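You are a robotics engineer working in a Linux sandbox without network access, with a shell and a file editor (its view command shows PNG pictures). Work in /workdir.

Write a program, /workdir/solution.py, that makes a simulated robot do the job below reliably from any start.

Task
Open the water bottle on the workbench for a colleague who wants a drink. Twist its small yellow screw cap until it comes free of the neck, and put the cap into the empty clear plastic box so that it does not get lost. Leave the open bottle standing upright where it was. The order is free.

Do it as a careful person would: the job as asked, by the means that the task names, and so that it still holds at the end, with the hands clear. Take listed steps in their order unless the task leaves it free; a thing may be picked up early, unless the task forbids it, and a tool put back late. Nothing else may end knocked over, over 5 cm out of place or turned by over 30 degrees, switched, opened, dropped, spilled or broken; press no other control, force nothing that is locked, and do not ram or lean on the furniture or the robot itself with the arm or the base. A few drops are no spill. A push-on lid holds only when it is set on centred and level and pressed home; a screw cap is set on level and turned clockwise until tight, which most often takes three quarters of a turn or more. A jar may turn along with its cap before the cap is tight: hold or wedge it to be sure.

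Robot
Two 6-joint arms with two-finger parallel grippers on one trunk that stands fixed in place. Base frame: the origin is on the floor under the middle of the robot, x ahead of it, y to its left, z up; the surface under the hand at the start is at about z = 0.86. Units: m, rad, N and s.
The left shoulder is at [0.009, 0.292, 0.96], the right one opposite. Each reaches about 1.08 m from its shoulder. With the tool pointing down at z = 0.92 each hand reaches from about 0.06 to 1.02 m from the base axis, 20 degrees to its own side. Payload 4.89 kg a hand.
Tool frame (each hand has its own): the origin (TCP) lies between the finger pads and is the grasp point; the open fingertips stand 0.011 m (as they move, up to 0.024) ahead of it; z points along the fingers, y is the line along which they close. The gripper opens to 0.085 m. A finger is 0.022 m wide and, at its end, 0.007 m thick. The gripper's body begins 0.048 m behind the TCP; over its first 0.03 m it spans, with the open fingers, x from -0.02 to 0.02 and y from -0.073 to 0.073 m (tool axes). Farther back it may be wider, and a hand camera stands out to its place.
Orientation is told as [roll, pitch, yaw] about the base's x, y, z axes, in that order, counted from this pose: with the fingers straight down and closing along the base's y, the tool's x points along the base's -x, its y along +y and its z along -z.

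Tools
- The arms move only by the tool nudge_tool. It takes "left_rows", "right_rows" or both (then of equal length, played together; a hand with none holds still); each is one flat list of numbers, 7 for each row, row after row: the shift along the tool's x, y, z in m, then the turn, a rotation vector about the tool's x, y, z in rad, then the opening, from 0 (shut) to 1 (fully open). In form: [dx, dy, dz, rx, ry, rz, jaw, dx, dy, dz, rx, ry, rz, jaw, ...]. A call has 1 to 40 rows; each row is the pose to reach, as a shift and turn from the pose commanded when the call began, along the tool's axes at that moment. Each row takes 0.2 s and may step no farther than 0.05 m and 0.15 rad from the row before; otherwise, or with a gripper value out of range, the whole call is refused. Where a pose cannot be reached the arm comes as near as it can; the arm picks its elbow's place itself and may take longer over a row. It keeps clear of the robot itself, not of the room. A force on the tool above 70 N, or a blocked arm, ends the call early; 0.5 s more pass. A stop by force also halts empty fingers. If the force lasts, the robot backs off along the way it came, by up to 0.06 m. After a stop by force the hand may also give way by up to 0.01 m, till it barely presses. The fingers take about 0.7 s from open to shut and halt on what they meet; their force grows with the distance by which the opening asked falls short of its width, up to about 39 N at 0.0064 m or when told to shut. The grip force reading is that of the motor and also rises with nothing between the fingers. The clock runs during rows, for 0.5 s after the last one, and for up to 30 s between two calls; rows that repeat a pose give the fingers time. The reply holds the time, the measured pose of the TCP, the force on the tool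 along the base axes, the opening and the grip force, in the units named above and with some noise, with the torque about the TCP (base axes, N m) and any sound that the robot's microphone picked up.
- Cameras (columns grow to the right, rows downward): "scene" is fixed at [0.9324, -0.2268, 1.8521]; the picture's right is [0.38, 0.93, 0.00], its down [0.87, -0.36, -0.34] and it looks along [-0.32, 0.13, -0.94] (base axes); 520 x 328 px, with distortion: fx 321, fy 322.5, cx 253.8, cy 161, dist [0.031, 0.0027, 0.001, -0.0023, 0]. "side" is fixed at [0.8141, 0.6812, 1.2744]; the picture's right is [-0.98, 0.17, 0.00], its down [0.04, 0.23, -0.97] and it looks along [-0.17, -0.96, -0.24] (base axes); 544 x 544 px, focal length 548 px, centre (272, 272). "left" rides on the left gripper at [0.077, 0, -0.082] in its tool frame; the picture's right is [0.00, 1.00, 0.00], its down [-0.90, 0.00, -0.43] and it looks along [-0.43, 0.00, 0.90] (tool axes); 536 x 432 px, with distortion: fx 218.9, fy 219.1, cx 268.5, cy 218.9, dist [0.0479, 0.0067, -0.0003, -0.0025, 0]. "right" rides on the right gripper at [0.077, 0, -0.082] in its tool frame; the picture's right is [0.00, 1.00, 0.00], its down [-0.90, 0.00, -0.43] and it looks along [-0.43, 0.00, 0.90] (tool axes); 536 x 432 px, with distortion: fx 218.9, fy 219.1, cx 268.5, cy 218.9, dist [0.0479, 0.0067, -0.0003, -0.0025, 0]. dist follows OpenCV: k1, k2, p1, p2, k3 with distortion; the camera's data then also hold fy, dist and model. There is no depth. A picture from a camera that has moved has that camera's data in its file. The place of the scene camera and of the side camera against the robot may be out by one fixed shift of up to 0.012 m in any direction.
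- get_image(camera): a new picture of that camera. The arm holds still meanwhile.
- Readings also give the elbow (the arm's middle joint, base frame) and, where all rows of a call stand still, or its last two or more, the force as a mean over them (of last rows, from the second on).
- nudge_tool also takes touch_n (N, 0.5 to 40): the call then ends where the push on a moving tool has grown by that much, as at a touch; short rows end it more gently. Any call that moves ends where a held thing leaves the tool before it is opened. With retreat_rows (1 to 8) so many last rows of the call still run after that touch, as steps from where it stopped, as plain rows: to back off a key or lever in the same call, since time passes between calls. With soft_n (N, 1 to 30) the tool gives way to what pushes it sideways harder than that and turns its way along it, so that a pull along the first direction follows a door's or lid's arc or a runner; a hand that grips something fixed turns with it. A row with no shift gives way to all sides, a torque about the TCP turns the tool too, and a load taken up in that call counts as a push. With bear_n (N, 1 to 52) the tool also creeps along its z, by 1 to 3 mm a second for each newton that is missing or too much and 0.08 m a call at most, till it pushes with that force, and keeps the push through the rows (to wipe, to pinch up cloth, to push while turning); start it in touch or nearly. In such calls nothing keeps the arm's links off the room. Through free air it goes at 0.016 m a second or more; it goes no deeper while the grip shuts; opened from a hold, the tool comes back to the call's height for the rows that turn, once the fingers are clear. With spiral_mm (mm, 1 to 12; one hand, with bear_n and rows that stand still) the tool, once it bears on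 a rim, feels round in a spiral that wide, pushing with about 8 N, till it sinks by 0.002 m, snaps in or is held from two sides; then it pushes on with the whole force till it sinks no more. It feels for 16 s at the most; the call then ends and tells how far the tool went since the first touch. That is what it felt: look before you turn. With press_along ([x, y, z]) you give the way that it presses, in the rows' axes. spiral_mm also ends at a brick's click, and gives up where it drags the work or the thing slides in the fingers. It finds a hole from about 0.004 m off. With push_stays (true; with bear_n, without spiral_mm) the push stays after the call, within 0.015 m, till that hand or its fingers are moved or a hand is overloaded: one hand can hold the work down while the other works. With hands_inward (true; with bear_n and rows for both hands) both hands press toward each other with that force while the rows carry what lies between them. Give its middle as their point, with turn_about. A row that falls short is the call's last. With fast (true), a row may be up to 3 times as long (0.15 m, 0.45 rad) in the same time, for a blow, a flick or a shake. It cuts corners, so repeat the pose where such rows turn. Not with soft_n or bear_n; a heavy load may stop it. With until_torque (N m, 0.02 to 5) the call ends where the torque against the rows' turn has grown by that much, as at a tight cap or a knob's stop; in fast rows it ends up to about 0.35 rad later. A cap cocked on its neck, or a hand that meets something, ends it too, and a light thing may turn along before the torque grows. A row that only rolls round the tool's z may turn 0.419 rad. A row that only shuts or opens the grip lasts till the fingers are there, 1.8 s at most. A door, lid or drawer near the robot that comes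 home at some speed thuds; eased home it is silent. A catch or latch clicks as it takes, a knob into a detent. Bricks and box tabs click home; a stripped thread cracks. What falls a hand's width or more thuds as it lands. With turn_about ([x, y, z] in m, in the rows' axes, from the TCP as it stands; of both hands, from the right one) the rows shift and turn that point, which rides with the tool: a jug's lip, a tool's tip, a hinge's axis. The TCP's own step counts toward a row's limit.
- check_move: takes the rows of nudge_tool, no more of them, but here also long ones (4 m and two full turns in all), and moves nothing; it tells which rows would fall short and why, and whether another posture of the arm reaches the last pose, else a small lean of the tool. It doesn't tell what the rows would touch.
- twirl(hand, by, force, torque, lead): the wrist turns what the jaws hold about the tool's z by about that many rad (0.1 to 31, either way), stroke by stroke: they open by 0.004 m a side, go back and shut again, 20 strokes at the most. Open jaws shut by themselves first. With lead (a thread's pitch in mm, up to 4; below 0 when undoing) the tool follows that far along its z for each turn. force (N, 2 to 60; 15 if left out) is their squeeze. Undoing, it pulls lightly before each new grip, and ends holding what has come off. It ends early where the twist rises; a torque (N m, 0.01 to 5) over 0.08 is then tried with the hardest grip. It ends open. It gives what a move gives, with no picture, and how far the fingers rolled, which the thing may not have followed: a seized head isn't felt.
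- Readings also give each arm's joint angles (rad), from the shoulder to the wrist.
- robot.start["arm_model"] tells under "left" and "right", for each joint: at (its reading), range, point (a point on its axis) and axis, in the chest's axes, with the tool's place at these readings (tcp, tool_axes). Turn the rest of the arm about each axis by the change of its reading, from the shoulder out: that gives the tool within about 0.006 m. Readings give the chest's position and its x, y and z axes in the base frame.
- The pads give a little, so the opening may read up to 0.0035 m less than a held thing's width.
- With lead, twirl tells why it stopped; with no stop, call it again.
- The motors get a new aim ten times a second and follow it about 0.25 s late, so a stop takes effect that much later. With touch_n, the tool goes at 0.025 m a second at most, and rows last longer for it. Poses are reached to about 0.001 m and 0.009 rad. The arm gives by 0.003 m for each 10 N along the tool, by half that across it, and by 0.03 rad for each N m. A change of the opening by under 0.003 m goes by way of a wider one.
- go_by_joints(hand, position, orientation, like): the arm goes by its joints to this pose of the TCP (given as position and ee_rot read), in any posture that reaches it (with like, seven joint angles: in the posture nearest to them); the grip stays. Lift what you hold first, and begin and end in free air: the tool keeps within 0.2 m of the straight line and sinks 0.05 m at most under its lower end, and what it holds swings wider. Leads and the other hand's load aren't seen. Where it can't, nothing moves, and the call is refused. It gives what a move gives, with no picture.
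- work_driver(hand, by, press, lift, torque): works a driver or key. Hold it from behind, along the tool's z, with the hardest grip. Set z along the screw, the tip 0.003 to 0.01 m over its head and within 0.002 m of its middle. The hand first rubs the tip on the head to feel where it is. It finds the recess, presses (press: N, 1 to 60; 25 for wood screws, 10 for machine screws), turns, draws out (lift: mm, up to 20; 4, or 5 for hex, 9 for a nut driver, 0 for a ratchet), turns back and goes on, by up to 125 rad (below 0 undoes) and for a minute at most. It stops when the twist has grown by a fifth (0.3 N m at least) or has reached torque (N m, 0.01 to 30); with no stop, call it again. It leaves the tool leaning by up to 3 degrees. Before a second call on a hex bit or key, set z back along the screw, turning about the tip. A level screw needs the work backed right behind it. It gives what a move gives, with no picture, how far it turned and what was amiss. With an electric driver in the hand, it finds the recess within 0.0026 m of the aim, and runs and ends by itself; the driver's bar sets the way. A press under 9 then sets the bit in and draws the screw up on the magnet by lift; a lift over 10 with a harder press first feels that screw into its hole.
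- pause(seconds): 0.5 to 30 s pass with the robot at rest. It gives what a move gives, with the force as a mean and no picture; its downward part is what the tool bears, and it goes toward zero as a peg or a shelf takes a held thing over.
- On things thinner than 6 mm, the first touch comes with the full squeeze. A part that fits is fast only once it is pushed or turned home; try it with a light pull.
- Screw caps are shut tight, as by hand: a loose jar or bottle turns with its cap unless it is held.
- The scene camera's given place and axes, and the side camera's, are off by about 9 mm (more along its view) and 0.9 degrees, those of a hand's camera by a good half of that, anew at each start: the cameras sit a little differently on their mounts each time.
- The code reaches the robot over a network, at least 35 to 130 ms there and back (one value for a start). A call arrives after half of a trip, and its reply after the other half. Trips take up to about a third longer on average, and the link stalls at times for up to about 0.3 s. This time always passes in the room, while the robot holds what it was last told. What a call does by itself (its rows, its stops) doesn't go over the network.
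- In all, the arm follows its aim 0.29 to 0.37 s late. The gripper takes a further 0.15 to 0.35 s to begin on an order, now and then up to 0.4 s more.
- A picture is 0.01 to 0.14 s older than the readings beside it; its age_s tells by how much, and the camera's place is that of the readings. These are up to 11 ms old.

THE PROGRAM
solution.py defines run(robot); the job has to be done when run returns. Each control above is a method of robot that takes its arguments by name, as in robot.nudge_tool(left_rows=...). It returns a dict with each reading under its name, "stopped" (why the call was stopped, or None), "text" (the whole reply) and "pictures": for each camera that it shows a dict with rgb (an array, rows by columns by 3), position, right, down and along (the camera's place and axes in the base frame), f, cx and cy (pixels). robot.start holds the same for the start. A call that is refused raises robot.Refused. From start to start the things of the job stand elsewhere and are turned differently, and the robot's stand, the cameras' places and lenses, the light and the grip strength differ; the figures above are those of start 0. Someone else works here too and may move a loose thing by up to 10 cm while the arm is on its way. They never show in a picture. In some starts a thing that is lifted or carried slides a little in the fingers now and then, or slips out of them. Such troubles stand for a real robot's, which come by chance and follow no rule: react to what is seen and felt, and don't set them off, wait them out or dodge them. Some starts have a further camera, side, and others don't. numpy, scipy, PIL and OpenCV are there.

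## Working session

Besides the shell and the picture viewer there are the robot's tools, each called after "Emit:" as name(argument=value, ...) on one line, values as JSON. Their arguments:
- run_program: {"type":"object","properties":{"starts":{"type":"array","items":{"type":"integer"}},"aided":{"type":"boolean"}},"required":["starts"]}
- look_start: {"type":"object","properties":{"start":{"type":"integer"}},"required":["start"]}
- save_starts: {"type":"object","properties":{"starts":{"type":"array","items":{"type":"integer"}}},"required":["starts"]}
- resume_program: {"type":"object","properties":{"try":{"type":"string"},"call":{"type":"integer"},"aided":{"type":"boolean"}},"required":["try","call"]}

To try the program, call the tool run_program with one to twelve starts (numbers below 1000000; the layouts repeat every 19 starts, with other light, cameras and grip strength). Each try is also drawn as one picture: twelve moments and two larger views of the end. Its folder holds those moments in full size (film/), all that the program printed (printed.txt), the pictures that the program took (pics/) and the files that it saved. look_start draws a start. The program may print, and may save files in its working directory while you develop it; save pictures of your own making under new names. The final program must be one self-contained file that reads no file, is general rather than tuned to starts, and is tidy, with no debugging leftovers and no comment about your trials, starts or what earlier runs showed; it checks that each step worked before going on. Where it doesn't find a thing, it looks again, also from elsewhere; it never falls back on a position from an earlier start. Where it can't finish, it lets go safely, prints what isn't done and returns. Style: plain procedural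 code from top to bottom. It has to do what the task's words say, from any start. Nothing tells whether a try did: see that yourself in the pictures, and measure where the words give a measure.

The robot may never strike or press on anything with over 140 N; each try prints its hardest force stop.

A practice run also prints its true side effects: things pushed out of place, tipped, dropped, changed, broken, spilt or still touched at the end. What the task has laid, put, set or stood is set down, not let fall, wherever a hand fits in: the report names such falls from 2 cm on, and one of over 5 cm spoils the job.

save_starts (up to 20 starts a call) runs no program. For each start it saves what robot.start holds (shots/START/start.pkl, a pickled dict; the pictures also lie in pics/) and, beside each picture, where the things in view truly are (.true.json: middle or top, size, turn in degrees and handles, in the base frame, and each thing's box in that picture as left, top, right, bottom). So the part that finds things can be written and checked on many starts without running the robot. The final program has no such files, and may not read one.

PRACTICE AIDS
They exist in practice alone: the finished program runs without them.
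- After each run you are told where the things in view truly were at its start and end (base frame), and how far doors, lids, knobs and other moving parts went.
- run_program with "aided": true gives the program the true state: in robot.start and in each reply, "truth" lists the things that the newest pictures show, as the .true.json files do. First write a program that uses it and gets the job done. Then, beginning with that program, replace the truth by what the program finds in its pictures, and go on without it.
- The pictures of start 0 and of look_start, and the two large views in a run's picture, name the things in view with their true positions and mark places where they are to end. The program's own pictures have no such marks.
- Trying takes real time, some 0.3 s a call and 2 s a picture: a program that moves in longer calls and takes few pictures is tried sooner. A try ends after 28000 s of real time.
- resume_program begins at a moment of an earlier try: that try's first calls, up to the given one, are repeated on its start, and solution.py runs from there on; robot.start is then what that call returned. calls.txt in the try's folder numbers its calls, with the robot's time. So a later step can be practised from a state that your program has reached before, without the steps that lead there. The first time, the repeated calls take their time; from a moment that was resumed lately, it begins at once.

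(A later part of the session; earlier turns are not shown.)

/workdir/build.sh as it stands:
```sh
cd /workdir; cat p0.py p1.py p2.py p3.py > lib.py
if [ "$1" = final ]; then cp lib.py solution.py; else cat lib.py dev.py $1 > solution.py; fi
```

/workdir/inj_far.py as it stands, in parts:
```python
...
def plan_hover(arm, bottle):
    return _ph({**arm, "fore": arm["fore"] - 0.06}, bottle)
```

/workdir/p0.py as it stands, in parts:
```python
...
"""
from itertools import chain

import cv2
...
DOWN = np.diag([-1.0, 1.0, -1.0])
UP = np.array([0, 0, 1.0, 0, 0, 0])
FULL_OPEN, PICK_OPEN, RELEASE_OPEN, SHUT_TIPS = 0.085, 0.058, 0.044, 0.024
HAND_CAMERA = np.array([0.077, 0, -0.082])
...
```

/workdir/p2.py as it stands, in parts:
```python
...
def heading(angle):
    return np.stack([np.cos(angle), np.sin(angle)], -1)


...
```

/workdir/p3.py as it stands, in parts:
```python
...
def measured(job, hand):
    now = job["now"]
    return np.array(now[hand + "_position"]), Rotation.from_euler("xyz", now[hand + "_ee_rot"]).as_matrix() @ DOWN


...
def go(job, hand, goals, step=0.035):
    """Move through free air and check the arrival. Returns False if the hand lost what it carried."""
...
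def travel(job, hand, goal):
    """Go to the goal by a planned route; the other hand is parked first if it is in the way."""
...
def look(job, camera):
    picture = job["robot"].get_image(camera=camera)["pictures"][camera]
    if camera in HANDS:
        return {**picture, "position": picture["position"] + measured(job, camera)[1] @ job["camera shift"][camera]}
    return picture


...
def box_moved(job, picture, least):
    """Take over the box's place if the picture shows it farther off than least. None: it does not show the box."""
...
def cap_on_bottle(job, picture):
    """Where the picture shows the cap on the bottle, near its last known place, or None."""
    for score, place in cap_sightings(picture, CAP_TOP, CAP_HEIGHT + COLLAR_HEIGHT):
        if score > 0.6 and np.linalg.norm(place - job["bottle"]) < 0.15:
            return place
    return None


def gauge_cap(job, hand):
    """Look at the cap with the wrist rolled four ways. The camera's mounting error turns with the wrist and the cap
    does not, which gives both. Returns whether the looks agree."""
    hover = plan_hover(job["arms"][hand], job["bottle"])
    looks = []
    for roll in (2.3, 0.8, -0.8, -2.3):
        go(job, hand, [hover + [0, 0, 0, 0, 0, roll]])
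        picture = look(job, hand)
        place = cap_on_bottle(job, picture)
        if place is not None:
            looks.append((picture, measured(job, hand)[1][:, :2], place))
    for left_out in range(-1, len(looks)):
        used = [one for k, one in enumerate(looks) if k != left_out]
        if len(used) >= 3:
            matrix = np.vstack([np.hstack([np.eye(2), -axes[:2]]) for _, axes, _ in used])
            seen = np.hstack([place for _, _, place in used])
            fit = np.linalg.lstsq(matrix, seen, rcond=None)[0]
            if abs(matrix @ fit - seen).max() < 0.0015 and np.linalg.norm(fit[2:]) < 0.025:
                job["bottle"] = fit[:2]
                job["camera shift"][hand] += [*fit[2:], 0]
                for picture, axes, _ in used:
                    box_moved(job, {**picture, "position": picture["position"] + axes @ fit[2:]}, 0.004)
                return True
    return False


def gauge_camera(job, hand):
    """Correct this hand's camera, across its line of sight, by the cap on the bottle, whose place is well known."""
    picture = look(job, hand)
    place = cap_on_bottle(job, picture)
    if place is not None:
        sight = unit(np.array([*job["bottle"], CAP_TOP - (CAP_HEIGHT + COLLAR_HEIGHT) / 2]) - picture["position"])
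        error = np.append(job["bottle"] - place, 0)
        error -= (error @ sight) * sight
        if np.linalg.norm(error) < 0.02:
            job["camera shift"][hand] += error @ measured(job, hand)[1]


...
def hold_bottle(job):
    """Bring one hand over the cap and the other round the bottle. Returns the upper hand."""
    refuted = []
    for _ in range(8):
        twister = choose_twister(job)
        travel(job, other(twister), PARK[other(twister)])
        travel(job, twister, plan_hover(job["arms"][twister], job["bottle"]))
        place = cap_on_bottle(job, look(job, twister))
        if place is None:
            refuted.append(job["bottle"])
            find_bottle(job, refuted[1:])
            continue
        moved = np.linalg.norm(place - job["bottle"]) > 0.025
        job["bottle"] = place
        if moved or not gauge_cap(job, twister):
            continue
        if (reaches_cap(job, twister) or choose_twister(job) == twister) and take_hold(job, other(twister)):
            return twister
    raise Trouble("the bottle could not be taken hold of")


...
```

```bash
cd /workdir && cp p3.py p3_v11.py && python3 - <<'EOF'
import re
s=open('p0.py').read()
s=s.replace('''UP = np.array([0, 0, 1.0, 0, 0, 0])
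''','''UP, SPIN = np.array([0, 0, 1.0, 0, 0, 0]), np.array([0, 0, 0, 0, 0, 1.0])
LOOK_ROLLS = (2.3, 0.8, -0.8, -2.3)
''')
open('p0.py','w').write(s)
s=open('p3.py').read()
s=s.replace('''def gauge_cap(job, hand):
''','''def cap_below(job, hand):
    """Hover over the bottle and roll the wrist until the cap, whose top may glare, is seen. Returns its place, or None."""
    hover = plan_hover(job["arms"][hand], job["bottle"])
    for roll in LOOK_ROLLS:
        travel(job, hand, hover + roll * SPIN)
        place = cap_on_bottle(job, look(job, hand))
        if place is not None:
            return place
    return None


def gauge_cap(job, hand):
''')
s=s.replace('''    looks = []
    for roll in (2.3, 0.8, -0.8, -2.3):
        go(job, hand, [hover + [0, 0, 0, 0, 0, roll]])
        picture = look(job, hand)
        place = cap_on_bottle(job, picture)
        if place is not None:
            looks.append((picture, measured(job, hand)[1][:, :2], place))
''','''    looks, clear_roll = [], LOOK_ROLLS[-1]
    for roll in LOOK_ROLLS:
        go(job, hand, [hover + roll * SPIN])
        picture = look(job, hand)
        place = cap_on_bottle(job, picture)
        if place is not None:
            looks.append((picture, measured(job, hand)[1][:, :2], place))
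            clear_roll = roll
    if clear_roll != LOOK_ROLLS[-1]:
        go(job, hand, [hover + clear_roll * SPIN])
''')
s=s.replace('''        travel(job, twister, plan_hover(job["arms"][twister], job["bottle"]))
        place = cap_on_bottle(job, look(job, twister))
        if place is None:
            refuted''','''        place = cap_below(job, twister)
        if place is None:
            refuted''')
open('p3.py','w').write(s)
EOF
diff p3_v11.py p3.py; cat dev.py; cat brief.sh; sh build.sh inj_far.py; tail -5 solution.py
```

```text
133a134,144
> def cap_below(job, hand):
>     """Hover over the bottle and roll the wrist until the cap, whose top may glare, is seen. Returns its place, or None."""
>     hover = plan_hover(job["arms"][hand], job["bottle"])
>     for roll in LOOK_ROLLS:
>         travel(job, hand, hover + roll * SPIN)
>         place = cap_on_bottle(job, look(job, hand))
>         if place is not None:
>             return place
>     return None
> 
> 
138,140c149,151
<     looks = []
<     for roll in (2.3, 0.8, -0.8, -2.3):
<         go(job, hand, [hover + [0, 0, 0, 0, 0, roll]])
---
>     looks, clear_roll = [], LOOK_ROLLS[-1]
>     for roll in LOOK_ROLLS:
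>         go(job, hand, [hover + roll * SPIN])
144a156,158
>             clear_roll = roll
>     if clear_roll != LOOK_ROLLS[-1]:
>         go(job, hand, [hover + clear_roll * SPIN])
285,286c299
<         travel(job, twister, plan_hover(job["arms"][twister], job["bottle"]))
<         place = cap_on_bottle(job, look(job, twister))
---
>         place = cap_below(job, twister)


# ---- DEV ONLY
import functools, time
np.set_printoptions(precision=4, suppress=True, linewidth=200)
_LOG = open("log.txt", "w")
def _short(v):
    if isinstance(v, dict): return "job" if "robot" in v else "pic"
    if isinstance(v, (list, tuple)): return "[" + ", ".join(_short(x) for x in v[:4]) + "]"
    if isinstance(v, (float, np.floating)): return "%.4f" % v
    return str(v)[:110]
_J = {}
def _wrap(name, f, enter):
    @functools.wraps(f)
    def g(*a, **k):
        if a and isinstance(a[0], dict) and "robot" in a[0]: _J["job"] = a[0]
        if enter: print(">", name, _short(a[1:]), file=_LOG, flush=True)
        r = f(*a, **k)
        extra = ""
        now = _J["job"]["now"] if _J else {}
        if name in ("move", "set_jaw"):
            h = a[1]; extra = " pos %s F %s open %s" % (now[h + "_position"], now[h + "_force"], now[h + "_opening"])
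        if name in ("gauge_cap","gauge_camera"): extra = " bottle %s shift %s" % (a[0]["bottle"], a[0]["camera shift"][a[1]])
        if name == "unscrew": extra = ""
        print("t=%s" % now.get("t"), name, _short(a[1:2]) if name in ("move","look") else _short(a[1:3]) if name=="set_jaw" else "", k or "", "->", _short(r), extra, file=_LOG, flush=True)
        return r
    return g
for _n in "move set_jaw look cap_sightings box_sighting choose_twister plan_hold collar_seen gauge_camera gauge_cap box_moved set_down".split(): globals()[_n] = _wrap(_n, globals()[_n], False)
for _n in "find_bottle find_box take_hold shift_bottle grip_lying_cap leave_bottle unscrew pick_up lay_aside put_in_box find_loose_cap let_go".split(): globals()[_n] = _wrap(_n, globals()[_n], True)
_run = run
def run(robot):
    class R:
        start = robot.start; Refused = robot.Refused
        def __getattr__(s, n):
            f = getattr(robot, n)
            def g(**k):
                r = f(**k)
                rest = [l for l in r["text"].split("\n") if not l.startswith(("left_", "right_", "chest", "t:", "taken")) and "joints allow" not in l and "force on the tool changed" not in l]
                if rest: print("   !", n, rest, [r.get(h + q) for h in HANDS for q in ("_force", "_opening")], file=_LOG, flush=True)
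                return r
            return g
    _run(R())
    _LOG.flush()
# short view of a run's log
grep -v "look \[\|plan_hold\|set_jaw.*0.0850\|box_moved" $1/log.txt | sed -e 's/stopped in row \([0-9]*\).*asked;[^p]*pose now l* */touch row \1 /' -e 's/\]\], \[0\.[0-9]*, .*\]\]\]/]] ../' -e 's/  */ /g' | cut -c1-${2:-125}
    _run(R())
    _LOG.flush()
_ph = plan_hover
def plan_hover(arm, bottle):
    return _ph({**arm, "fore": arm["fore"] - 0.06}, bottle)
```

Emit:
run_program(starts=[0,19])

```text
start 0: the program ran to its end; ended at 207 s after 81 calls; force stops 0; side effects: none; picture: runs/012_start0/film.png
truly, at the start (base frame, m): water bottle middle [0.841, -0.179, 0.966], turned -14.0 degrees; lid middle [0.841, -0.179, 1.07], turned -14.0 degrees; plastic box middle [0.913, -0.017, 0.893], turned -30.0 degrees
truly, at the end (base frame, m): water bottle middle [0.841, -0.178, 0.966], turned -13.0 degrees; lid middle [0.915, -0.018, 0.87], turned -29.0 degrees; plastic box middle [0.913, -0.017, 0.893], turned -30.0 degrees
truly, parts that move: spray trigger turns from 0 (shut) to 17 (open) degrees: -0 at the start, -0 to -0 on the way, -0 at the end; kitchen scale tare button slides from 0 (shut) to 2 (open) mm: -0 at the start, -0 to -0 on the way, -0 at the end
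Done: the bottle stands open and its cap lies in the box.

start 19: the program ran to its end; ended at 381 s after 173 calls; force stops 0; side effects: none; picture: runs/012_start19/film.png
truly, at the start (base frame, m): water bottle middle [0.841, -0.179, 0.966], turned -13.0 degrees; lid middle [0.841, -0.179, 1.07], turned -14.0 degrees; plastic box middle [0.913, -0.017, 0.893], turned -30.0 degrees
truly, at the end (base frame, m): water bottle middle [0.839, -0.182, 0.966], turned -13.0 degrees; lid middle [0.915, -0.013, 0.87], turned 37.0 degrees; plastic box middle [0.913, -0.017, 0.893], turned -30.0 degrees
truly, parts that move: spray trigger turns from 0 (shut) to 17 (open) degrees: -0 at the start, -0 to -0 on the way, -0 at the end; kitchen scale tare button slides from 0 (shut) to 2 (open) mm: -0 at the start, -0 to -0 on the way, -0 at the end
Done: the bottle stands open and its cap lies in the box.
```

```bash
cd /workdir && sh brief.sh runs/012_start19 150
```

```text
> find_bottle []
t=0.0 cap_sightings -> [[0.9625, [ 0.8518 -0.1795]] .. 
t=0.0 find_bottle -> None 
> find_box []
t=0.0 box_sighting -> [0.9991, [ 0.9215 -0.0117 2.6442]] 
t=0.0 find_box -> None 
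t=0.0 choose_twister -> right 
t=5.0 move [left] -> None pos [0.3805, 0.5006, 1.2704] F [-0.2, -0.2, 0.7] open 0.0855
t=10.1 move [right] -> None pos [0.7791, -0.2001, 1.1109] F [0.6, 0.4, 0.0] open 0.085
t=10.1 cap_sightings -> [[0.8554, [ 0.8374 -0.1833]] .. 
t=11.6 move [right] -> None pos [0.7805, -0.201, 1.111] F [-0.2, 0.6, 0.5] open 0.085
t=11.6 cap_sightings -> [[0.8599, [ 0.8376 -0.1833]] .. 
t=15.3 move [right] -> None pos [0.7806, -0.2018, 1.1111] F [-0.2, -0.7, 0.3] open 0.085
t=15.3 cap_sightings -> [[0.5697, [ 0.8415 -0.1791]] .. 
t=19.2 move [right] -> None pos [0.7803, -0.2015, 1.1111] F [0.4, 0.8, 0.3] open 0.085
t=19.2 cap_sightings -> [[0.5162, [ 0.8292 -0.1822]] .. 
t=22.9 move [right] -> None pos [0.779, -0.2008, 1.1107] F [0.7, 0.1, 0.5] open 0.085
t=22.9 cap_sightings -> [[0.8357, [ 0.8367 -0.1788]] .. 
t=22.9 gauge_cap -> False bottle [ 0.8374 -0.1833] shift [0. 0. 0.]
t=22.9 choose_twister -> right 
t=34.0 move [right] -> None pos [0.7791, -0.2011, 1.1106] F [0.0, -1.1, -1.3] open 0.085
t=34.0 cap_sightings -> [[0.8559, [ 0.8371 -0.1834]] .. 
t=35.3 move [right] -> None pos [0.7796, -0.2011, 1.1111] F [1.3, 0.2, 0.0] open 0.085
t=35.3 cap_sightings -> [[0.8553, [ 0.8371 -0.1834]] .. 
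t=39.0 move [right] -> None pos [0.7801, -0.2, 1.1114] F [0.0, 0.3, -1.0] open 0.085
t=39.0 cap_sightings -> [[0.7150, [ 0.8379 -0.1821]] .. 
t=42.9 move [right] -> None pos [0.7797, -0.2015, 1.1112] F [0.1, 0.2, 0.1] open 0.085
t=42.9 cap_sightings -> [[0.5057, [ 0.8288 -0.1823]] .. 
t=46.6 move [right] -> None pos [0.7802, -0.2008, 1.1109] F [-0.2, -0.5, 0.0] open 0.085
t=46.6 cap_sightings -> [[0.8389, [ 0.8337 -0.1811]] .. 
t=46.6 gauge_cap -> False bottle [ 0.8371 -0.1834] shift [0. 0. 0.]
t=46.6 choose_twister -> right 
t=57.6 move [right] -> None pos [0.7792, -0.2012, 1.1119] F [0.0, -0.4, 0.0] open 0.085
t=57.6 cap_sightings -> [[0.8617, [ 0.8372 -0.1832]] .. 
t=58.9 move [right] -> None pos [0.7792, -0.2012, 1.1098] F [-0.1, 0.2, -0.4] open 0.085
t=58.9 cap_sightings -> [[0.8506, [ 0.8373 -0.1837]] .. 
t=62.6 move [right] -> None pos [0.7798, -0.1997, 1.1107] F [0.6, 0.4, -0.9] open 0.085
t=62.6 cap_sightings -> [[0.7233, [ 0.8377 -0.1819]] .. 
t=66.5 move [right] -> None pos [0.7799, -0.1999, 1.1113] F [-0.2, -0.1, 0.1] open 0.085
t=66.5 cap_sightings -> [[0.5511, [ 0.8294 -0.1821]] .. 
t=70.2 move [right] -> None pos [0.78, -0.2019, 1.11] F [0.5, -0.8, 0.2] open 0.085
t=70.2 cap_sightings -> [[0.8471, [ 0.8337 -0.1814]] .. 
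t=70.2 gauge_cap -> False bottle [ 0.8372 -0.1832] shift [0. 0. 0.]
t=70.2 choose_twister -> right 
t=81.3 move [right] -> None pos [0.78, -0.2001, 1.111] F [0.5, -0.1, -0.7] open 0.085
t=81.3 cap_sightings -> [[0.8510, [ 0.8373 -0.1835]] .. 
t=82.6 move [right] -> None pos [0.7801, -0.2013, 1.1109] F [0.0, 0.2, 0.4] open 0.085
t=82.6 cap_sightings -> [[0.8547, [ 0.8372 -0.1836]] .. 
t=86.2 move [right] -> None pos [0.7802, -0.2008, 1.1107] F [0.2, 0.1, -0.4] open 0.085
t=86.2 cap_sightings -> [[0.6267, [ 0.8336 -0.1835]] .. 
t=90.1 move [right] -> None pos [0.7797, -0.201, 1.1104] F [-0.7, 0.4, 0.2] open 0.085
t=90.1 cap_sightings -> [[0.5150, [ 0.8287 -0.1823]] .. 
t=93.8 move [right] -> None pos [0.7795, -0.2011, 1.1119] F [-0.5, -0.1, -0.3] open 0.085
t=93.8 cap_sightings -> [[0.8433, [ 0.837 -0.1788]] .. 
t=93.8 box_sighting -> [0.8512, [ 0.9061 -0.0219 2.618 ]] 
t=93.8 box_sighting -> [0.8343, [ 0.9069 -0.0247 2.618 ]] 
t=93.8 box_sighting -> [0.2465, [ 0.7844 -0.1164 0.9512]] 
t=93.8 gauge_cap -> True bottle [ 0.8353 -0.1813] shift [-0.0029 -0.0001 0. ]
t=93.8 choose_twister -> right 
> take_hold [left]
t=100.5 move [left] -> None pos [0.7629, -0.0676, 1.1615] F [0.6, -0.8, -0.1] open 0.0855
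t=101.6 move [left] -> None pos [0.7628, -0.0664, 1.1637] F [-0.7, -0.2, -0.3] open 0.0855
t=101.6 cap_sightings -> [[0.7523, [ 0.8282 -0.1543]]] 
t=101.6 gauge_camera -> None bottle [ 0.8353 -0.1813] shift [-0.0064 -0.0084 -0.0013]
t=101.6 box_sighting -> [0.8860, [ 0.9215 -0.0117 2.5918]] 
t=101.6 cap_sightings -> [[0.8872, [ 0.8344 -0.1839]] .. 
t=104.8 move [left] -> None pos [0.7911, -0.1121, 1.0094] F [0.5, 0.1, 0.0] open 0.0855
t=104.8 cap_sightings -> [[0.8349, [ 0.8318 -0.1839]] .. 
> leave_bottle []
t=106.0 move [left] -> None pos [0.7929, -0.115, 1.0072] F [0.4, -0.4, 0.3] open 0.0855
t=106.0 collar_seen -> True 
t=108.4 move [left] -> None pos [0.7612, -0.0695, 1.1634] F [0.2, -0.2, 0.2] open 0.0855
t=109.6 move [left] -> None pos [0.7645, -0.0707, 1.1633] F [0.0, -0.4, -0.5] open 0.0855
t=109.6 leave_bottle -> True 
t=109.6 take_hold -> False 
t=109.6 choose_twister -> right 
t=115.6 move [left] -> None pos [0.3846, 0.5055, 1.2697] F [0.2, -0.3, 0.3] open 0.0855
t=116.7 move [left] -> None pos [0.3802, 0.4997, 1.2707] F [0.8, -0.3, 0.0] open 0.0855
t=126.5 move [right] -> None pos [0.7782, -0.1987, 1.1112] F [-0.1, 0.0, 0.1] open 0.085
t=126.5 cap_sightings -> [[0.8494, [ 0.8348 -0.181 ]] .. 
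t=127.8 move [right] -> None pos [0.7769, -0.1989, 1.111] F [0.2, 0.6, 0.7] open 0.085
t=127.8 cap_sightings -> [[0.8471, [ 0.8347 -0.1813]] .. 
t=131.5 move [right] -> None pos [0.7782, -0.1987, 1.1107] F [1.1, 0.5, 0.2] open 0.085
t=131.5 cap_sightings -> [[0.7334, [ 0.839 -0.1799]] .. 
t=135.4 move [right] -> None pos [0.7765, -0.1989, 1.1115] F [-0.4, 0.0, -0.7] open 0.085
t=135.4 cap_sightings -> [[0.5410, [ 0.8315 -0.1845]] .. 
t=139.1 move [right] -> None pos [0.778, -0.1983, 1.1117] F [-0.7, -0.2, -0.4] open 0.085
t=139.1 cap_sightings -> [[0.9015, [ 0.8349 -0.1821]] .. 
t=139.1 box_sighting -> [0.8384, [ 0.9069 -0.0247 2.618 ]] 
t=139.1 box_sighting -> [0.8546, [ 0.9058 -0.0265 2.618 ]] 
t=139.1 box_sighting -> [0.2554, [ 0.7824 -0.1213 1.0385]] 
t=139.1 gauge_cap -> True bottle [ 0.8366 -0.1816] shift [-0.001 0.0002 0. ]
t=139.1 choose_twister -> right 
> take_hold [left]
t=145.4 move [left] -> None pos [0.7653, -0.066, 1.1592] F [-0.5, 0.0, 0.2] open 0.0855
t=146.6 move [left] -> None pos [0.7648, -0.0674, 1.1637] F [-0.4, 0.5, -0.4] open 0.0855
t=146.6 cap_sightings -> [[0.9214, [ 0.8357 -0.1794]]] 
t=146.6 gauge_camera -> None bottle [ 0.8366 -0.1816] shift [-0.0071 -0.0089 -0.0014]
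t=146.6 box_sighting -> [0.8754, [ 0.9215 -0.0117 2.6442]] 
t=146.6 cap_sightings -> [[0.9083, [ 0.8357 -0.1812]] .. 
t=149.7 move [left] -> None pos [0.7931, -0.1115, 1.0089] F [-0.4, -0.3, -0.4] open 0.0855
t=149.7 cap_sightings -> [[0.9072, [ 0.8357 -0.1813]] .. 
t=152.5 move [left] -> None pos [0.8338, -0.1799, 0.9722] F [0.1, -1.0, 0.3] open 0.0855
t=152.5 cap_sightings -> [[0.9101, [ 0.8357 -0.1814]] .. 
t=154.1 set_jaw [left, 0.0700] -> 0.0704 pos [0.8338, -0.1789, 0.9721] F [1.3, 1.2, 0.7] open 0.0704
t=156.1 set_jaw [left, 0] -> 0.0583 pos [0.8342, -0.1784, 0.9722] F [2.0, 2.3, 2.5] open 0.0583
t=156.1 take_hold -> True 
> unscrew [right]
t=156.1 cap_sightings -> [[0.8811, [ 0.8328 -0.1855]] .. 
t=165.0 move [right] -> None pos [0.7783, -0.1986, 1.1103] F [0.7, 0.6, -0.2] open 0.085
t=165.0 cap_sightings -> [[0.8389, [ 0.833 -0.1881]] .. 
t=168.7 move [right] -> None pos [0.7791, -0.1992, 1.1106] F [-0.2, 0.0, 0.0] open 0.085
t=168.7 cap_sightings -> [[0.5785, [ 0.8356 -0.186 ]] .. 
t=172.6 move [right] -> None pos [0.7799, -0.2001, 1.1112] F [0.3, 0.1, -0.5] open 0.085
t=172.6 cap_sightings -> [[0.7213, [ 0.8291 -0.1866]] .. 
t=176.2 move [right] -> None pos [0.7795, -0.1974, 1.1119] F [-0.5, 0.4, -0.1] open 0.085
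t=177.4 move [right] -> None pos [0.7795, -0.1991, 1.1107] F [0.6, 0.0, 0.2] open 0.085
t=177.4 cap_sightings -> [[0.8746, [ 0.833 -0.1854]] .. 
t=177.4 box_sighting -> [0.8619, [ 0.905 -0.0237 2.5918]] 
t=177.4 box_sighting -> [0.5122, [ 0.9084 -0.0303 2.6442]] 
t=177.4 box_sighting -> [0.2743, [ 0.8159 -0.1368 2.2864]] 
t=177.4 gauge_cap -> True bottle [ 0.8314 -0.1873] shift [-0.0032 0.0005 0. ]
> shift_bottle [[-0.067 -0.0202]]
t=182.3 move [left] -> None pos [0.7674, -0.2001, 0.9775] F [0.3, -0.7, -3.9] open 0.0583
t=184.1 move [left] {'touch_n': 7} -> None pos [0.7668, -0.198, 0.9721] F [1.1, 0.1, 1.6] open 0.0583
t=184.1 shift_bottle -> None 
t=192.8 move [right] -> None pos [0.7642, -0.2084, 1.136] F [-0.3, 1.1, 0.2] open 0.085
t=192.8 cap_sightings -> [[0.9017, [ 0.7668 -0.2035]] .. 
t=196.5 move [right] -> None pos [0.7644, -0.2072, 1.1358] F [-0.2, -0.8, -0.4] open 0.085
t=196.5 cap_sightings -> [[0.8355, [ 0.7691 -0.2026]] .. 
t=200.4 move [right] -> None pos [0.7638, -0.2078, 1.1347] F [-0.8, -0.8, 0.5] open 0.085
t=200.4 cap_sightings -> [[0.8964, [ 0.7697 -0.206 ]] .. 
t=204.1 move [right] -> None pos [0.764, -0.2073, 1.1368] F [-1.2, 0.3, -0.5] open 0.085
t=204.1 cap_sightings -> [[0.8865, [ 0.7682 -0.2065]] .. 
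t=204.1 box_sighting -> [0.9985, [ 0.9051 -0.0236 2.618 ]] 
t=204.1 box_sighting -> [0.9635, [ 0.9076 -0.0275 2.618 ]] 
t=204.1 box_sighting -> [0.7960, [ 0.9076 -0.0275 2.618 ]] 
t=204.1 box_sighting -> [0.2389, [ 0.8268 -0.1428 1.0734]] 
t=204.1 gauge_cap -> True bottle [ 0.7684 -0.2046] shift [-0.0013 0.0001 0. ]
t=209.5 move [right] -> None pos [0.7683, -0.2051, 1.1258] F [0.0, -0.1, 0.6] open 0.085
t=211.5 set_jaw [right, 0] -> 0.0000 pos [0.7687, -0.205, 1.1261] F [-0.1, -0.7, 0.4] open 0.0
t=214.4 move [right] {'touch_n': 3} -> touch row 12 pos [0.7689, -0.2046, 1.1005] F [-0.7, -0.4, 1.7] open 0.0
t=215.6 move [right] -> None pos [0.7686, -0.2048, 1.1065] F [0.6, -1.0, -0.2] open 0.0
t=217.3 set_jaw [right, 0.0480] -> 0.0481 pos [0.7688, -0.2048, 1.1066] F [0.3, -0.1, 0.8] open 0.0481
t=219.1 move [right] {'touch_n': 6} -> None pos [0.7691, -0.2051, 1.0867] F [-0.3, -0.2, 0.1] open 0.0481
t=221.3 set_jaw [right, 0] -> 0.0312 pos [0.7693, -0.2048, 1.0868] F [-0.2, 0.1, 0.1] open 0.0312
 ! twirl ['fingers rolled: -5.76', 'strokes: 3', 'stopped: it has come off its thread and is still held'] [[0.1, -0.4, -3.3], 0.0583, [0.0, 0.9, 0.1],
t=248.0 set_jaw [right, 0] -> 0.0312 pos [0.7706, -0.2039, 1.0951] F [-1.2, -0.2, 0.6] open 0.0312
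t=250.3 move [right] {'touch_n': 8} -> None pos [0.77, -0.203, 1.1258] F [0.7, 0.0, -0.4] open 0.0312
t=250.3 unscrew -> None 
> leave_bottle []
> shift_bottle [[0.067 0.0202]]
t=254.7 move [left] -> None pos [0.8332, -0.1785, 0.9784] F [0.7, 0.4, -3.8] open 0.0583
t=256.4 move [left] {'touch_n': 7} -> None pos [0.8351, -0.1769, 0.9719] F [-0.8, 0.6, -2.3] open 0.0583
t=256.4 shift_bottle -> None 
t=257.8 set_jaw [left, 0.0670] -> 0.0666 pos [0.835, -0.1771, 0.9719] F [-0.3, 0.0, -0.6] open 0.0666
t=261.4 move [left] -> None pos [0.7938, -0.1118, 1.0082] F [0.0, 1.1, -1.0] open 0.0851
t=261.4 collar_seen -> True 
t=263.9 move [left] -> None pos [0.7616, -0.0665, 1.1645] F [0.4, -0.6, -0.5] open 0.0851
t=265.0 move [left] -> None pos [0.7635, -0.0662, 1.1627] F [-0.4, -0.3, -0.7] open 0.0851
t=265.0 leave_bottle -> True 
t=270.0 move [left] -> None pos [0.3801, 0.5007, 1.2662] F [0.8, 0.6, -0.1] open 0.0851
t=271.1 move [left] -> None pos [0.3794, 0.5, 1.2695] F [0.6, -0.5, 0.6] open 0.0851
t=271.1 box_sighting -> [0.9992, [ 0.9215 -0.0118 2.6442]] 
> lay_aside [right]
t=277.7 move [right] -> None pos [0.7297, -0.0306, 0.9869] F [0.2, -0.2, 0.2] open 0.0307
t=282.8 move [right] {'touch_n': 4} -> touch row 23 pos [0.7308, -0.0299, 0.8835] F [-0.7, -0.3, 1.9] open 0.0307
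t=284.2 set_jaw [right, 0.0440] -> 0.0448 pos [0.7308, -0.0299, 0.8835] F [-0.7, 0.1, 0.2] open 0.0448
t=286.5 move [right] -> None pos [0.7297, -0.0302, 0.9862] F [-0.5, -1.1, -0.1] open 0.0448
t=286.5 set_down -> True 
t=286.5 lay_aside -> None 
> find_loose_cap [right, []]
t=286.5 cap_sightings -> [[0.9282, [ 0.7298 -0.0295]]] 
t=286.5 box_sighting -> [0.3430, [ 0.8259 -0.1153 0.8727]] 
t=286.5 find_loose_cap -> [[ 0.7298 -0.0295], True] 
> pick_up [[ 0.7298 -0.0295], True]
t=292.6 move [right] -> None pos [0.3806, -0.5008, 1.2715] F [-0.8, 0.0, 0.5] open 0.0448
t=294.0 set_jaw [left, 0.0580] -> 0.0586 pos [0.3794, 0.5, 1.2695] F [-0.2, -0.2, -0.7] open 0.0586
t=298.9 move [left] -> None pos [0.7282, -0.0312, 0.9864] F [-0.3, 0.2, -0.4] open 0.0586
t=300.1 move [left] -> None pos [0.7302, -0.0287, 0.9856] F [-0.5, -0.4, -0.7] open 0.0586
t=300.1 box_sighting -> [0.1892, [ 0.8635 -0.017 2.9932]] 
t=300.1 cap_sightings -> [[0.9532, [ 0.7284 -0.0352]] .. 
> grip_lying_cap [left, [ 0.7284 -0.0352 0.886 0. 0. -0.3292]]
t=301.4 move [left] -> None pos [0.7286, -0.0351, 0.9865] F [0.1, 0.3, -0.1] open 0.0586
t=306.7 move [left] {'touch_n': 4} -> touch row 24 pos [0.7288, -0.035, 0.8793] F [0.0, 1.0, 0.6] open 0.0586
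t=307.9 move [left] -> None pos [0.7287, -0.0351, 0.8843] F [-0.3, 0.8, -0.2] open 0.0586
t=309.4 set_jaw [left, 0] -> 0.0312 pos [0.7287, -0.0351, 0.8845] F [-0.5, 0.5, 0.1] open 0.0312
 ! nudge_tool ['stopped in row 8 (left hand): the held thing left the tool; the commanded pose is now the measured one'] [[0.0, -0.3, 0.5], 0.0002, [-
t=312.1 move [left] -> stopped in row 8 (left hand): the held thing left the tool; the commanded pose is now the measured one pos [0.7272, -0.034, 0.9
t=312.1 grip_lying_cap -> None 
t=312.1 pick_up -> left 
> find_loose_cap [left, [[ 0.7298 -0.0295]]]
t=313.8 set_jaw [left, 0.0580] -> 0.0579 pos [0.7272, -0.034, 0.9859] F [-0.2, 0.7, -0.2] open 0.0579
t=313.8 cap_sightings -> [[0.9454, [ 0.7233 -0.0577]] .. 
t=313.8 box_sighting -> [0.1875, [ 0.8608 -0.0207 2.9932]] 
t=313.8 find_loose_cap -> [[ 0.7233 -0.0577], True] 
> pick_up [[ 0.7233 -0.0577], True]
t=316.1 set_jaw [left, 0.0580] -> 0.0579 pos [0.7272, -0.034, 0.9859] F [0.2, -0.8, -0.3] open 0.0579
t=317.3 move [left] -> None pos [0.7237, -0.0578, 0.9865] F [-0.6, -0.3, 0.0] open 0.0579
t=317.3 box_sighting -> [0.2641, [ 0.8858 -0.0047 2.5569]] 
t=317.3 cap_sightings -> [[0.9484, [ 0.7229 -0.0579]]] 
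> grip_lying_cap [left, [ 0.7229 -0.0579 0.886 0. 0. -0.3623]]
t=318.6 move [left] -> None pos [0.7224, -0.058, 0.9866] F [-0.6, -0.6, -0.4] open 0.0579
t=323.9 move [left] {'touch_n': 4} -> touch row 24 pos [0.7229, -0.0572, 0.8793] F [0.7, -0.4, 1.0] open 0.0579
t=325.0 move [left] -> None pos [0.7227, -0.0584, 0.8844] F [-0.6, 1.3, 0.5] open 0.0579
t=327.3 set_jaw [left, 0] -> 0.0314 pos [0.7226, -0.0584, 0.8844] F [0.2, -0.6, -0.5] open 0.0314
t=329.6 move [left] -> None pos [0.7239, -0.057, 0.9862] F [0.5, -0.1, -0.5] open 0.0312
t=329.6 grip_lying_cap -> None 
t=329.6 pick_up -> left 
t=329.6 box_sighting -> [1.0000, [ 0.9215 -0.0118 2.6442]] 
> put_in_box [left]
 ! nudge_tool ['heard: thud', 'stopped in row 14 (left hand): the held thing left the tool; the commanded pose is now the measured one'] [[-1.1, 0.6, 
t=334.3 move [left] -> stopped in row 14 (left hand): the held thing left the tool; the commanded pose is now the measured one pos [0.799, -0.0388, 0.
t=334.3 put_in_box -> False 
> find_loose_cap [left, []]
t=335.9 set_jaw [left, 0.0580] -> 0.0584 pos [0.7987, -0.039, 0.9872] F [-0.4, 0.0, -0.4] open 0.0584
t=335.9 cap_sightings -> [[0.9474, [ 0.7771 -0.0708]]] 
t=335.9 box_sighting -> [0.6514, [ 0.9192 -0.0199 2.618 ]] 
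t=335.9 find_loose_cap -> [[ 0.7771 -0.0708], True] 
> pick_up [[ 0.7771 -0.0708], True]
t=338.3 set_jaw [left, 0.0580] -> 0.0584 pos [0.7987, -0.039, 0.9872] F [-0.9, 0.5, -0.1] open 0.0584
t=341.6 move [left] -> None pos [0.7778, -0.0697, 0.9856] F [-0.8, 0.4, -0.1] open 0.0584
t=341.6 box_sighting -> [0.5759, [ 0.9125 -0.0232 2.5918]] 
t=341.6 cap_sightings -> [[0.9503, [ 0.7711 -0.073 ]]] 
t=341.6 box_sighting -> [0.5680, [ 0.9125 -0.0232 2.5918]] 
t=341.6 cap_sightings -> [[0.9540, [ 0.7711 -0.073 ]]] 
> grip_lying_cap [left, [ 0.7711 -0.073 0.886 0. 0. -0.3444]]
t=343.1 move [left] -> None pos [0.7718, -0.0733, 0.9859] F [-0.1, -0.7, -0.3] open 0.0584
t=348.5 move [left] {'touch_n': 4} -> touch row 24 pos [0.7691, -0.0743, 0.8794] F [0.2, -1.3, 0.6] open 0.0584
t=349.6 move [left] -> None pos [0.7712, -0.0732, 0.8846] F [0.6, 0.1, -0.4] open 0.0584
t=351.4 set_jaw [left, 0] -> 0.0311 pos [0.7712, -0.0733, 0.8847] F [-0.1, 0.0, 0.0] open 0.0311
t=353.7 move [left] -> None pos [0.7712, -0.0716, 0.985] F [0.1, 0.0, -1.2] open 0.0311
t=353.7 grip_lying_cap -> None 
t=353.7 pick_up -> left 
t=353.7 box_sighting -> [0.7140, [ 0.9215 -0.0118 2.6442]] 
> put_in_box [left]
t=361.5 move [left] -> None pos [0.898, -0.0127, 0.9895] F [0.0, 0.0, -0.4] open 0.0311
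t=361.5 box_sighting -> [0.8478, [ 0.9177 -0.0143 2.618 ]] 
t=363.1 move [left] -> None pos [0.9037, -0.0026, 0.9886] F [-0.4, -0.1, 0.2] open 0.0311
t=363.1 box_sighting -> [0.8725, [ 0.9188 -0.0125 2.5656]] 
t=368.4 move [left] {'touch_n': 4} -> touch row 23 pos [0.9142, -0.0121, 0.8896] F [-0.4, -0.1, 0.6] open 0.0311
t=369.7 set_jaw [left, 0.0440] -> 0.0441 pos [0.9142, -0.0121, 0.8896] F [-0.1, 0.1, -0.8] open 0.0441
t=372.0 move [left] -> None pos [0.9048, -0.0037, 0.9884] F [0.0, 0.1, -0.5] open 0.0441
t=372.0 set_down -> True 
t=372.0 put_in_box -> True 
> find_loose_cap [left, []]
t=372.0 cap_sightings -> [[0.9658, [ 0.9185 -0.0082]]] 
t=372.0 box_sighting -> [0.8705, [ 0.9188 -0.0125 2.5656]] 
t=372.0 find_loose_cap -> [[ 0.9185 -0.0082], True] 
> let_go []
t=373.7 set_jaw [left, 0.0580] -> 0.0580 pos [0.9048, -0.0037, 0.9884] F [0.7, 0.7, -0.5] open 0.058
t=375.1 set_jaw [right, 0.0580] -> 0.0575 pos [0.3809, -0.5008, 1.2715] F [0.5, 0.4, 0.1] open 0.0575
t=380.6 move [left] -> None pos [0.3808, 0.5, 1.2697] F [-0.5, -0.1, 0.5] open 0.058
t=380.6 let_go -> None 
```

```bash
cd /workdir && python3 - <<'EOF'
s=open('p0.py').read()
s=s.replace("LOOK_ROLLS = (2.3, 0.8, -0.8, -2.3)","LOOK_ROLLS = (2.3, 0.8, -0.8, -2.3, -1.55, 1.55)")
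s=s.replace("from itertools import chain\n","from itertools import chain, combinations\n")
open('p0.py','w').write(s)
s=open('p3.py').read()
a=s.index("def gauge_cap(job, hand):"); b=s.index("def gauge_camera(job, hand):")
s=s[:a]+'''def fit_looks(job, hand, looks):
    """Take the cap's place and the camera's mounting error from the most looks that agree, three at least."""
    for used in chain(*(combinations(looks, count) for count in range(len(looks), 2, -1))):
        matrix = np.vstack([np.hstack([np.eye(2), -axes[:2]]) for _, axes, _ in used])
        seen = np.hstack([place for _, _, place in used])
        fit = np.linalg.lstsq(matrix, seen, rcond=None)[0]
        if abs(matrix @ fit - seen).max() < 0.0015 and np.linalg.norm(fit[2:]) < 0.025:
            job["bottle"] = fit[:2]
            job["camera shift"][hand] += [*fit[2:], 0]
            for picture, axes, _ in used:
                box_moved(job, {**picture, "position": picture["position"] + axes @ fit[2:]}, 0.004)
            return True
    return False


def gauge_cap(job, hand):
    """Look at the cap with the wrist rolled four ways or more. The camera's mounting error turns with the wrist and
    the cap does not, which gives both. Returns whether the looks agree."""
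    hover = plan_hover(job["arms"][hand], job["bottle"])
    looks = []
    for count, roll in enumerate(LOOK_ROLLS, 1):
        go(job, hand, [hover + roll * SPIN])
        picture = look(job, hand)
        place = cap_on_bottle(job, picture)
        if place is not None:
            looks.append((picture, measured(job, hand)[1][:, :2], place))
            if count >= 4 and fit_looks(job, hand, looks):
                return True
    return False


'''+s[b:]
open('p3.py','w').write(s)
EOF
cat > inj_move.py <<'EOF'

# ---- DEV fault injection: pretend that things were moved by up to 10 cm at some moment
_rng = np.random.default_rng()
_mode = int(_rng.integers(5))
_off = 0.1 * heading(_rng.uniform(0, 2 * np.pi)) * _rng.uniform(0.5, 1)
print("INJECT mode", _mode, _off)
_done = []
def _after(name, key, n=1):
    f = globals()[name]; calls = []
    def g(job, *a, **k):
        r = f(job, *a, **k); calls.append(1)
        if len(calls) == n:
            job[key] = job[key] + np.append(_off, 0.3)[:len(job[key])]
            print("INJECTED after", name, key, job[key], file=_LOG, flush=True)
        return r
    globals()[name] = g
if _mode == 0: _after("find_bottle", "bottle")
if _mode == 1: _after("find_box", "box")
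if _mode == 2: _after("gauge_cap", "bottle")
if _mode == 3: _after("open_bottle", "box")
if _mode == 4:
    _pib = put_in_box
    def put_in_box(job, hand):
        if not _done:
            _done.append(1); job["box"] = job["box"] + np.append(_off, 0.3)
            print("INJECTED before put", job["box"], file=_LOG, flush=True)
        return _pib(job, hand)
EOF
sh build.sh inj_move.py
```

```text
(no output)
```

Emit:
run_program(starts=[1,2,3,4,5,6,7,8,9,10,11,12])

```text
start 1: the program ran to its end; ended at 161 s after 72 calls; force stops 0; side effects: none; picture: runs/013_start1/film.png
truly, at the start (base frame, m): water bottle middle [0.687, -0.011, 0.966], turned 158.0 degrees; lid middle [0.687, -0.011, 1.07], turned 158.0 degrees; plastic box middle [0.922, 0.058, 0.893], turned 87.0 degrees
truly, at the end (base frame, m): water bottle middle [0.687, -0.011, 0.966], turned 159.0 degrees; lid middle [0.924, 0.059, 0.87], turned -127.0 degrees; plastic box middle [0.922, 0.058, 0.893], turned 87.0 degrees
truly, parts that move: spray trigger turns from 0 (shut) to 17 (open) degrees: -0 at the start, -0 to -0 on the way, -0 at the end
INJECT mode 2 [-0.043  -0.0276]
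Done: the bottle stands open and its cap lies in the box.

start 2: the program ran to its end; ended at 132 s after 63 calls; force stops 0; side effects: none; picture: runs/013_start2/film.png
truly, at the start (base frame, m): water bottle middle [0.545, -0.199, 0.966], turned -113.0 degrees; lid middle [0.545, -0.199, 1.07], turned -113.0 degrees; plastic box middle [0.534, 0.053, 0.893], turned 6.0 degrees
truly, at the end (base frame, m): water bottle middle [0.545, -0.199, 0.966], turned -112.0 degrees; lid middle [0.533, 0.054, 0.87], turned 81.0 degrees; plastic box middle [0.534, 0.053, 0.893], turned 6.0 degrees
truly, parts that move: kitchen scale tare button slides from 0 (shut) to 2 (open) mm: -0 at the start, -0 to -0 on the way, -0 at the end
INJECT mode 0 [ 0.0388 -0.0542]
Done: the bottle stands open and its cap lies in the box.

start 3: the program ran to its end; ended at 179 s after 72 calls; force stops 0; side effects: none; picture: runs/013_start3/film.png
truly, at the start (base frame, m): water bottle middle [0.297, 0.002, 0.966], turned -91.0 degrees; lid middle [0.297, 0.002, 1.07], turned -91.0 degrees; plastic box middle [0.913, 0.097, 0.893], turned -53.0 degrees; notepad middle [0.6, 0.48, 0.864], turned -87.0 degrees
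truly, at the end (base frame, m): water bottle middle [0.297, 0.003, 0.966], turned -92.0 degrees; lid middle [0.899, 0.115, 0.87], turned 82.0 degrees; plastic box middle [0.913, 0.097, 0.893], turned -53.0 degrees
truly, parts that move: kitchen scale tare button slides from 0 (shut) to 2 (open) mm: -0 at the start, -0 to -0 on the way, -0 at the end; spray trigger turns from 0 (shut) to 17 (open) degrees: -0 at the start, -0 to -0 on the way, -0 at the end
INJECT mode 2 [0.0038 0.0756]
Done: the bottle stands open and its cap lies in the box.

start 4: the program ran to its end; ended at 122 s after 54 calls; force stops 0; side effects: none; picture: runs/013_start4/film.png
truly, at the start (base frame, m): water bottle middle [0.515, -0.083, 0.966], turned 60.0 degrees; lid middle [0.515, -0.083, 1.07], turned 60.0 degrees; plastic box middle [0.866, -0.088, 0.893], turned -111.0 degrees
truly, at the end (base frame, m): water bottle middle [0.515, -0.083, 0.966], turned 60.0 degrees; lid middle [0.863, -0.089, 0.87], turned -105.0 degrees; plastic box middle [0.866, -0.088, 0.893], turned -111.0 degrees
truly, parts that move: spray trigger turns from 0 (shut) to 17 (open) degrees: -0 at the start, -0 to -0 on the way, -0 at the end
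INJECT mode 3 [0.0951 0.022 ]
Done: the bottle stands open and its cap lies in the box.

start 5: the program ran to its end; ended at 135 s after 60 calls; force stops 0; side effects: none; picture: runs/013_start5/film.png
truly, at the start (base frame, m): water bottle middle [0.598, -0.128, 0.966], turned 23.0 degrees; lid middle [0.598, -0.128, 1.07], turned 22.0 degrees; plastic box middle [0.935, 0.03, 0.893], turned -81.0 degrees
truly, at the end (base frame, m): water bottle middle [0.598, -0.128, 0.966], turned 23.0 degrees; lid middle [0.965, 0.014, 0.87], turned 4.0 degrees; plastic box middle [0.935, 0.03, 0.893], turned -81.0 degrees
truly, parts that move: spray trigger turns from 0 (shut) to 17 (open) degrees: -0 at the start, -0 to -0 on the way, -0 at the end
INJECT mode 0 [ 0.0472 -0.0254]
Done: the bottle stands open and its cap lies in the box.

start 6: the program ran to its end; ended at 121 s after 59 calls; force stops 0; side effects: none; picture: runs/013_start6/film.png
truly, at the start (base frame, m): water bottle middle [0.516, -0.065, 0.966], turned 104.0 degrees; lid middle [0.516, -0.065, 1.07], turned 104.0 degrees; plastic box middle [0.728, -0.147, 0.893], turned 78.0 degrees
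truly, at the end (base frame, m): water bottle middle [0.516, -0.066, 0.966], turned 104.0 degrees; lid middle [0.729, -0.146, 0.87], turned -49.0 degrees; plastic box middle [0.728, -0.147, 0.893], turned 78.0 degrees
truly, parts that move: spray trigger turns from 0 (shut) to 17 (open) degrees: -0 at the start, -0 to -0 on the way, -0 at the end
INJECT mode 4 [0.0568 0.0649]
Done: the bottle stands open and its cap lies in the box.

start 7: the program ran to its end; ended at 124 s after 53 calls; force stops 0; side effects: none; picture: runs/013_start7/film.png
truly, at the start (base frame, m): water bottle middle [0.594, 0.02, 0.966], turned 121.0 degrees; lid middle [0.594, 0.02, 1.07], turned 121.0 degrees; plastic box middle [0.919, -0.173, 0.893], turned -63.0 degrees
truly, at the end (base frame, m): water bottle middle [0.594, 0.02, 0.966], turned 121.0 degrees; lid middle [0.915, -0.173, 0.87], turned -131.0 degrees; plastic box middle [0.919, -0.173, 0.893], turned -63.0 degrees
truly, parts that move: spray trigger turns from 0 (shut) to 17 (open) degrees: -0 at the start, -0 to -0 on the way, -0 at the end
INJECT mode 1 [0.0803 0.0204]
Done: the bottle stands open and its cap lies in the box.

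start 8: the program ran to its end; ended at 127 s after 56 calls; force stops 0; side effects: none; picture: runs/013_start8/film.png
truly, at the start (base frame, m): water bottle middle [0.474, -0.148, 0.966], turned -29.0 degrees; lid middle [0.474, -0.148, 1.07], turned -29.0 degrees; plastic box middle [0.858, -0.13, 0.893], turned 52.0 degrees
truly, at the end (base frame, m): water bottle middle [0.474, -0.15, 0.966], turned -29.0 degrees; lid middle [0.856, -0.132, 0.87], turned 153.0 degrees; plastic box middle [0.858, -0.13, 0.893], turned 52.0 degrees
truly, parts that move: spray trigger turns from 0 (shut) to 17 (open) degrees: -0 at the start, -0 to -0 on the way, -0 at the end
INJECT mode 3 [-0.0879  0.0312]
Done: the bottle stands open and its cap lies in the box.

start 9: the program ran to its end; ended at 118 s after 54 calls; force stops 0; side effects: none; picture: runs/013_start9/film.png
truly, at the start (base frame, m): water bottle middle [0.518, 0.186, 0.966], turned 38.0 degrees; lid middle [0.518, 0.186, 1.07], turned 38.0 degrees; plastic box middle [0.611, -0.056, 0.893], turned -55.0 degrees; kitchen scale tare button middle [0.657, 0.408, 0.879], slid to -0.0 (shut 0.0, open 0.002)
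truly, at the end (base frame, m): water bottle middle [0.519, 0.185, 0.966], turned 38.0 degrees; lid middle [0.609, -0.056, 0.87], turned -156.0 degrees; plastic box middle [0.611, -0.056, 0.893], turned -55.0 degrees
truly, parts that move: kitchen scale tare button slides from 0 (shut) to 2 (open) mm: -0 at the start, -0 to -0 on the way, -0 at the end; spray trigger turns from 0 (shut) to 17 (open) degrees: -0 at the start, -0 to -0 on the way, -0 at the end
INJECT mode 3 [0.0371 0.0411]
Done: the bottle stands open and its cap lies in the box.

start 10: the program ran to its end; ended at 123 s after 54 calls; force stops 0; side effects: none; picture: runs/013_start10/film.png
truly, at the start (base frame, m): water bottle middle [0.644, 0.044, 0.966], turned 147.0 degrees; lid middle [0.644, 0.044, 1.07], turned 147.0 degrees; plastic box middle [0.917, -0.151, 0.893], turned 38.0 degrees
truly, at the end (base frame, m): water bottle middle [0.645, 0.045, 0.966], turned 148.0 degrees; lid middle [0.915, -0.153, 0.87], turned -43.0 degrees; plastic box middle [0.917, -0.151, 0.893], turned 38.0 degrees
truly, parts that move: kitchen scale tare button slides from 0 (shut) to 2 (open) mm: -0 at the start, -0 to -0 on the way, -0 at the end
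INJECT mode 3 [ 0.0375 -0.0839]
Done: the bottle stands open and its cap lies in the box.

start 11: the program ran to its end; ended at 124 s after 55 calls; force stops 0; side effects: none; picture: runs/013_start11/film.png
truly, at the start (base frame, m): water bottle middle [0.566, -0.123, 0.966], turned -98.0 degrees; lid middle [0.566, -0.123, 1.07], turned -98.0 degrees; plastic box middle [0.805, -0.185, 0.893], turned 53.0 degrees
truly, at the end (base frame, m): water bottle middle [0.566, -0.124, 0.966], turned -99.0 degrees; lid middle [0.804, -0.19, 0.87], turned 78.0 degrees; plastic box middle [0.805, -0.185, 0.893], turned 53.0 degrees
truly, parts that move: spray trigger turns from 0 (shut) to 17 (open) degrees: -0 at the start, -0 to -0 on the way, -0 at the end
INJECT mode 3 [0.0719 0.0365]
Done: the bottle stands open and its cap lies in the box.

start 12: the program ran to its end; ended at 43 s after 23 calls; force stops 0; side effects: none; picture: runs/013_start12/film.png
truly, at the start (base frame, m): water bottle middle [0.578, -0.072, 0.966], turned -153.0 degrees; lid middle [0.578, -0.072, 1.07], turned -153.0 degrees; plastic box middle [0.68, 0.082, 0.893], turned 76.0 degrees
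truly, at the end (base frame, m): water bottle middle [0.578, -0.072, 0.966], turned -153.0 degrees; lid middle [0.578, -0.072, 1.07], turned -153.0 degrees; plastic box middle [0.68, 0.082, 0.893], turned 76.0 degrees
INJECT mode 2 [ 0.0449 -0.0889]
Not done: the bottle is not open and the cap is not in the box (the left hand did not get where it should (None)).
```

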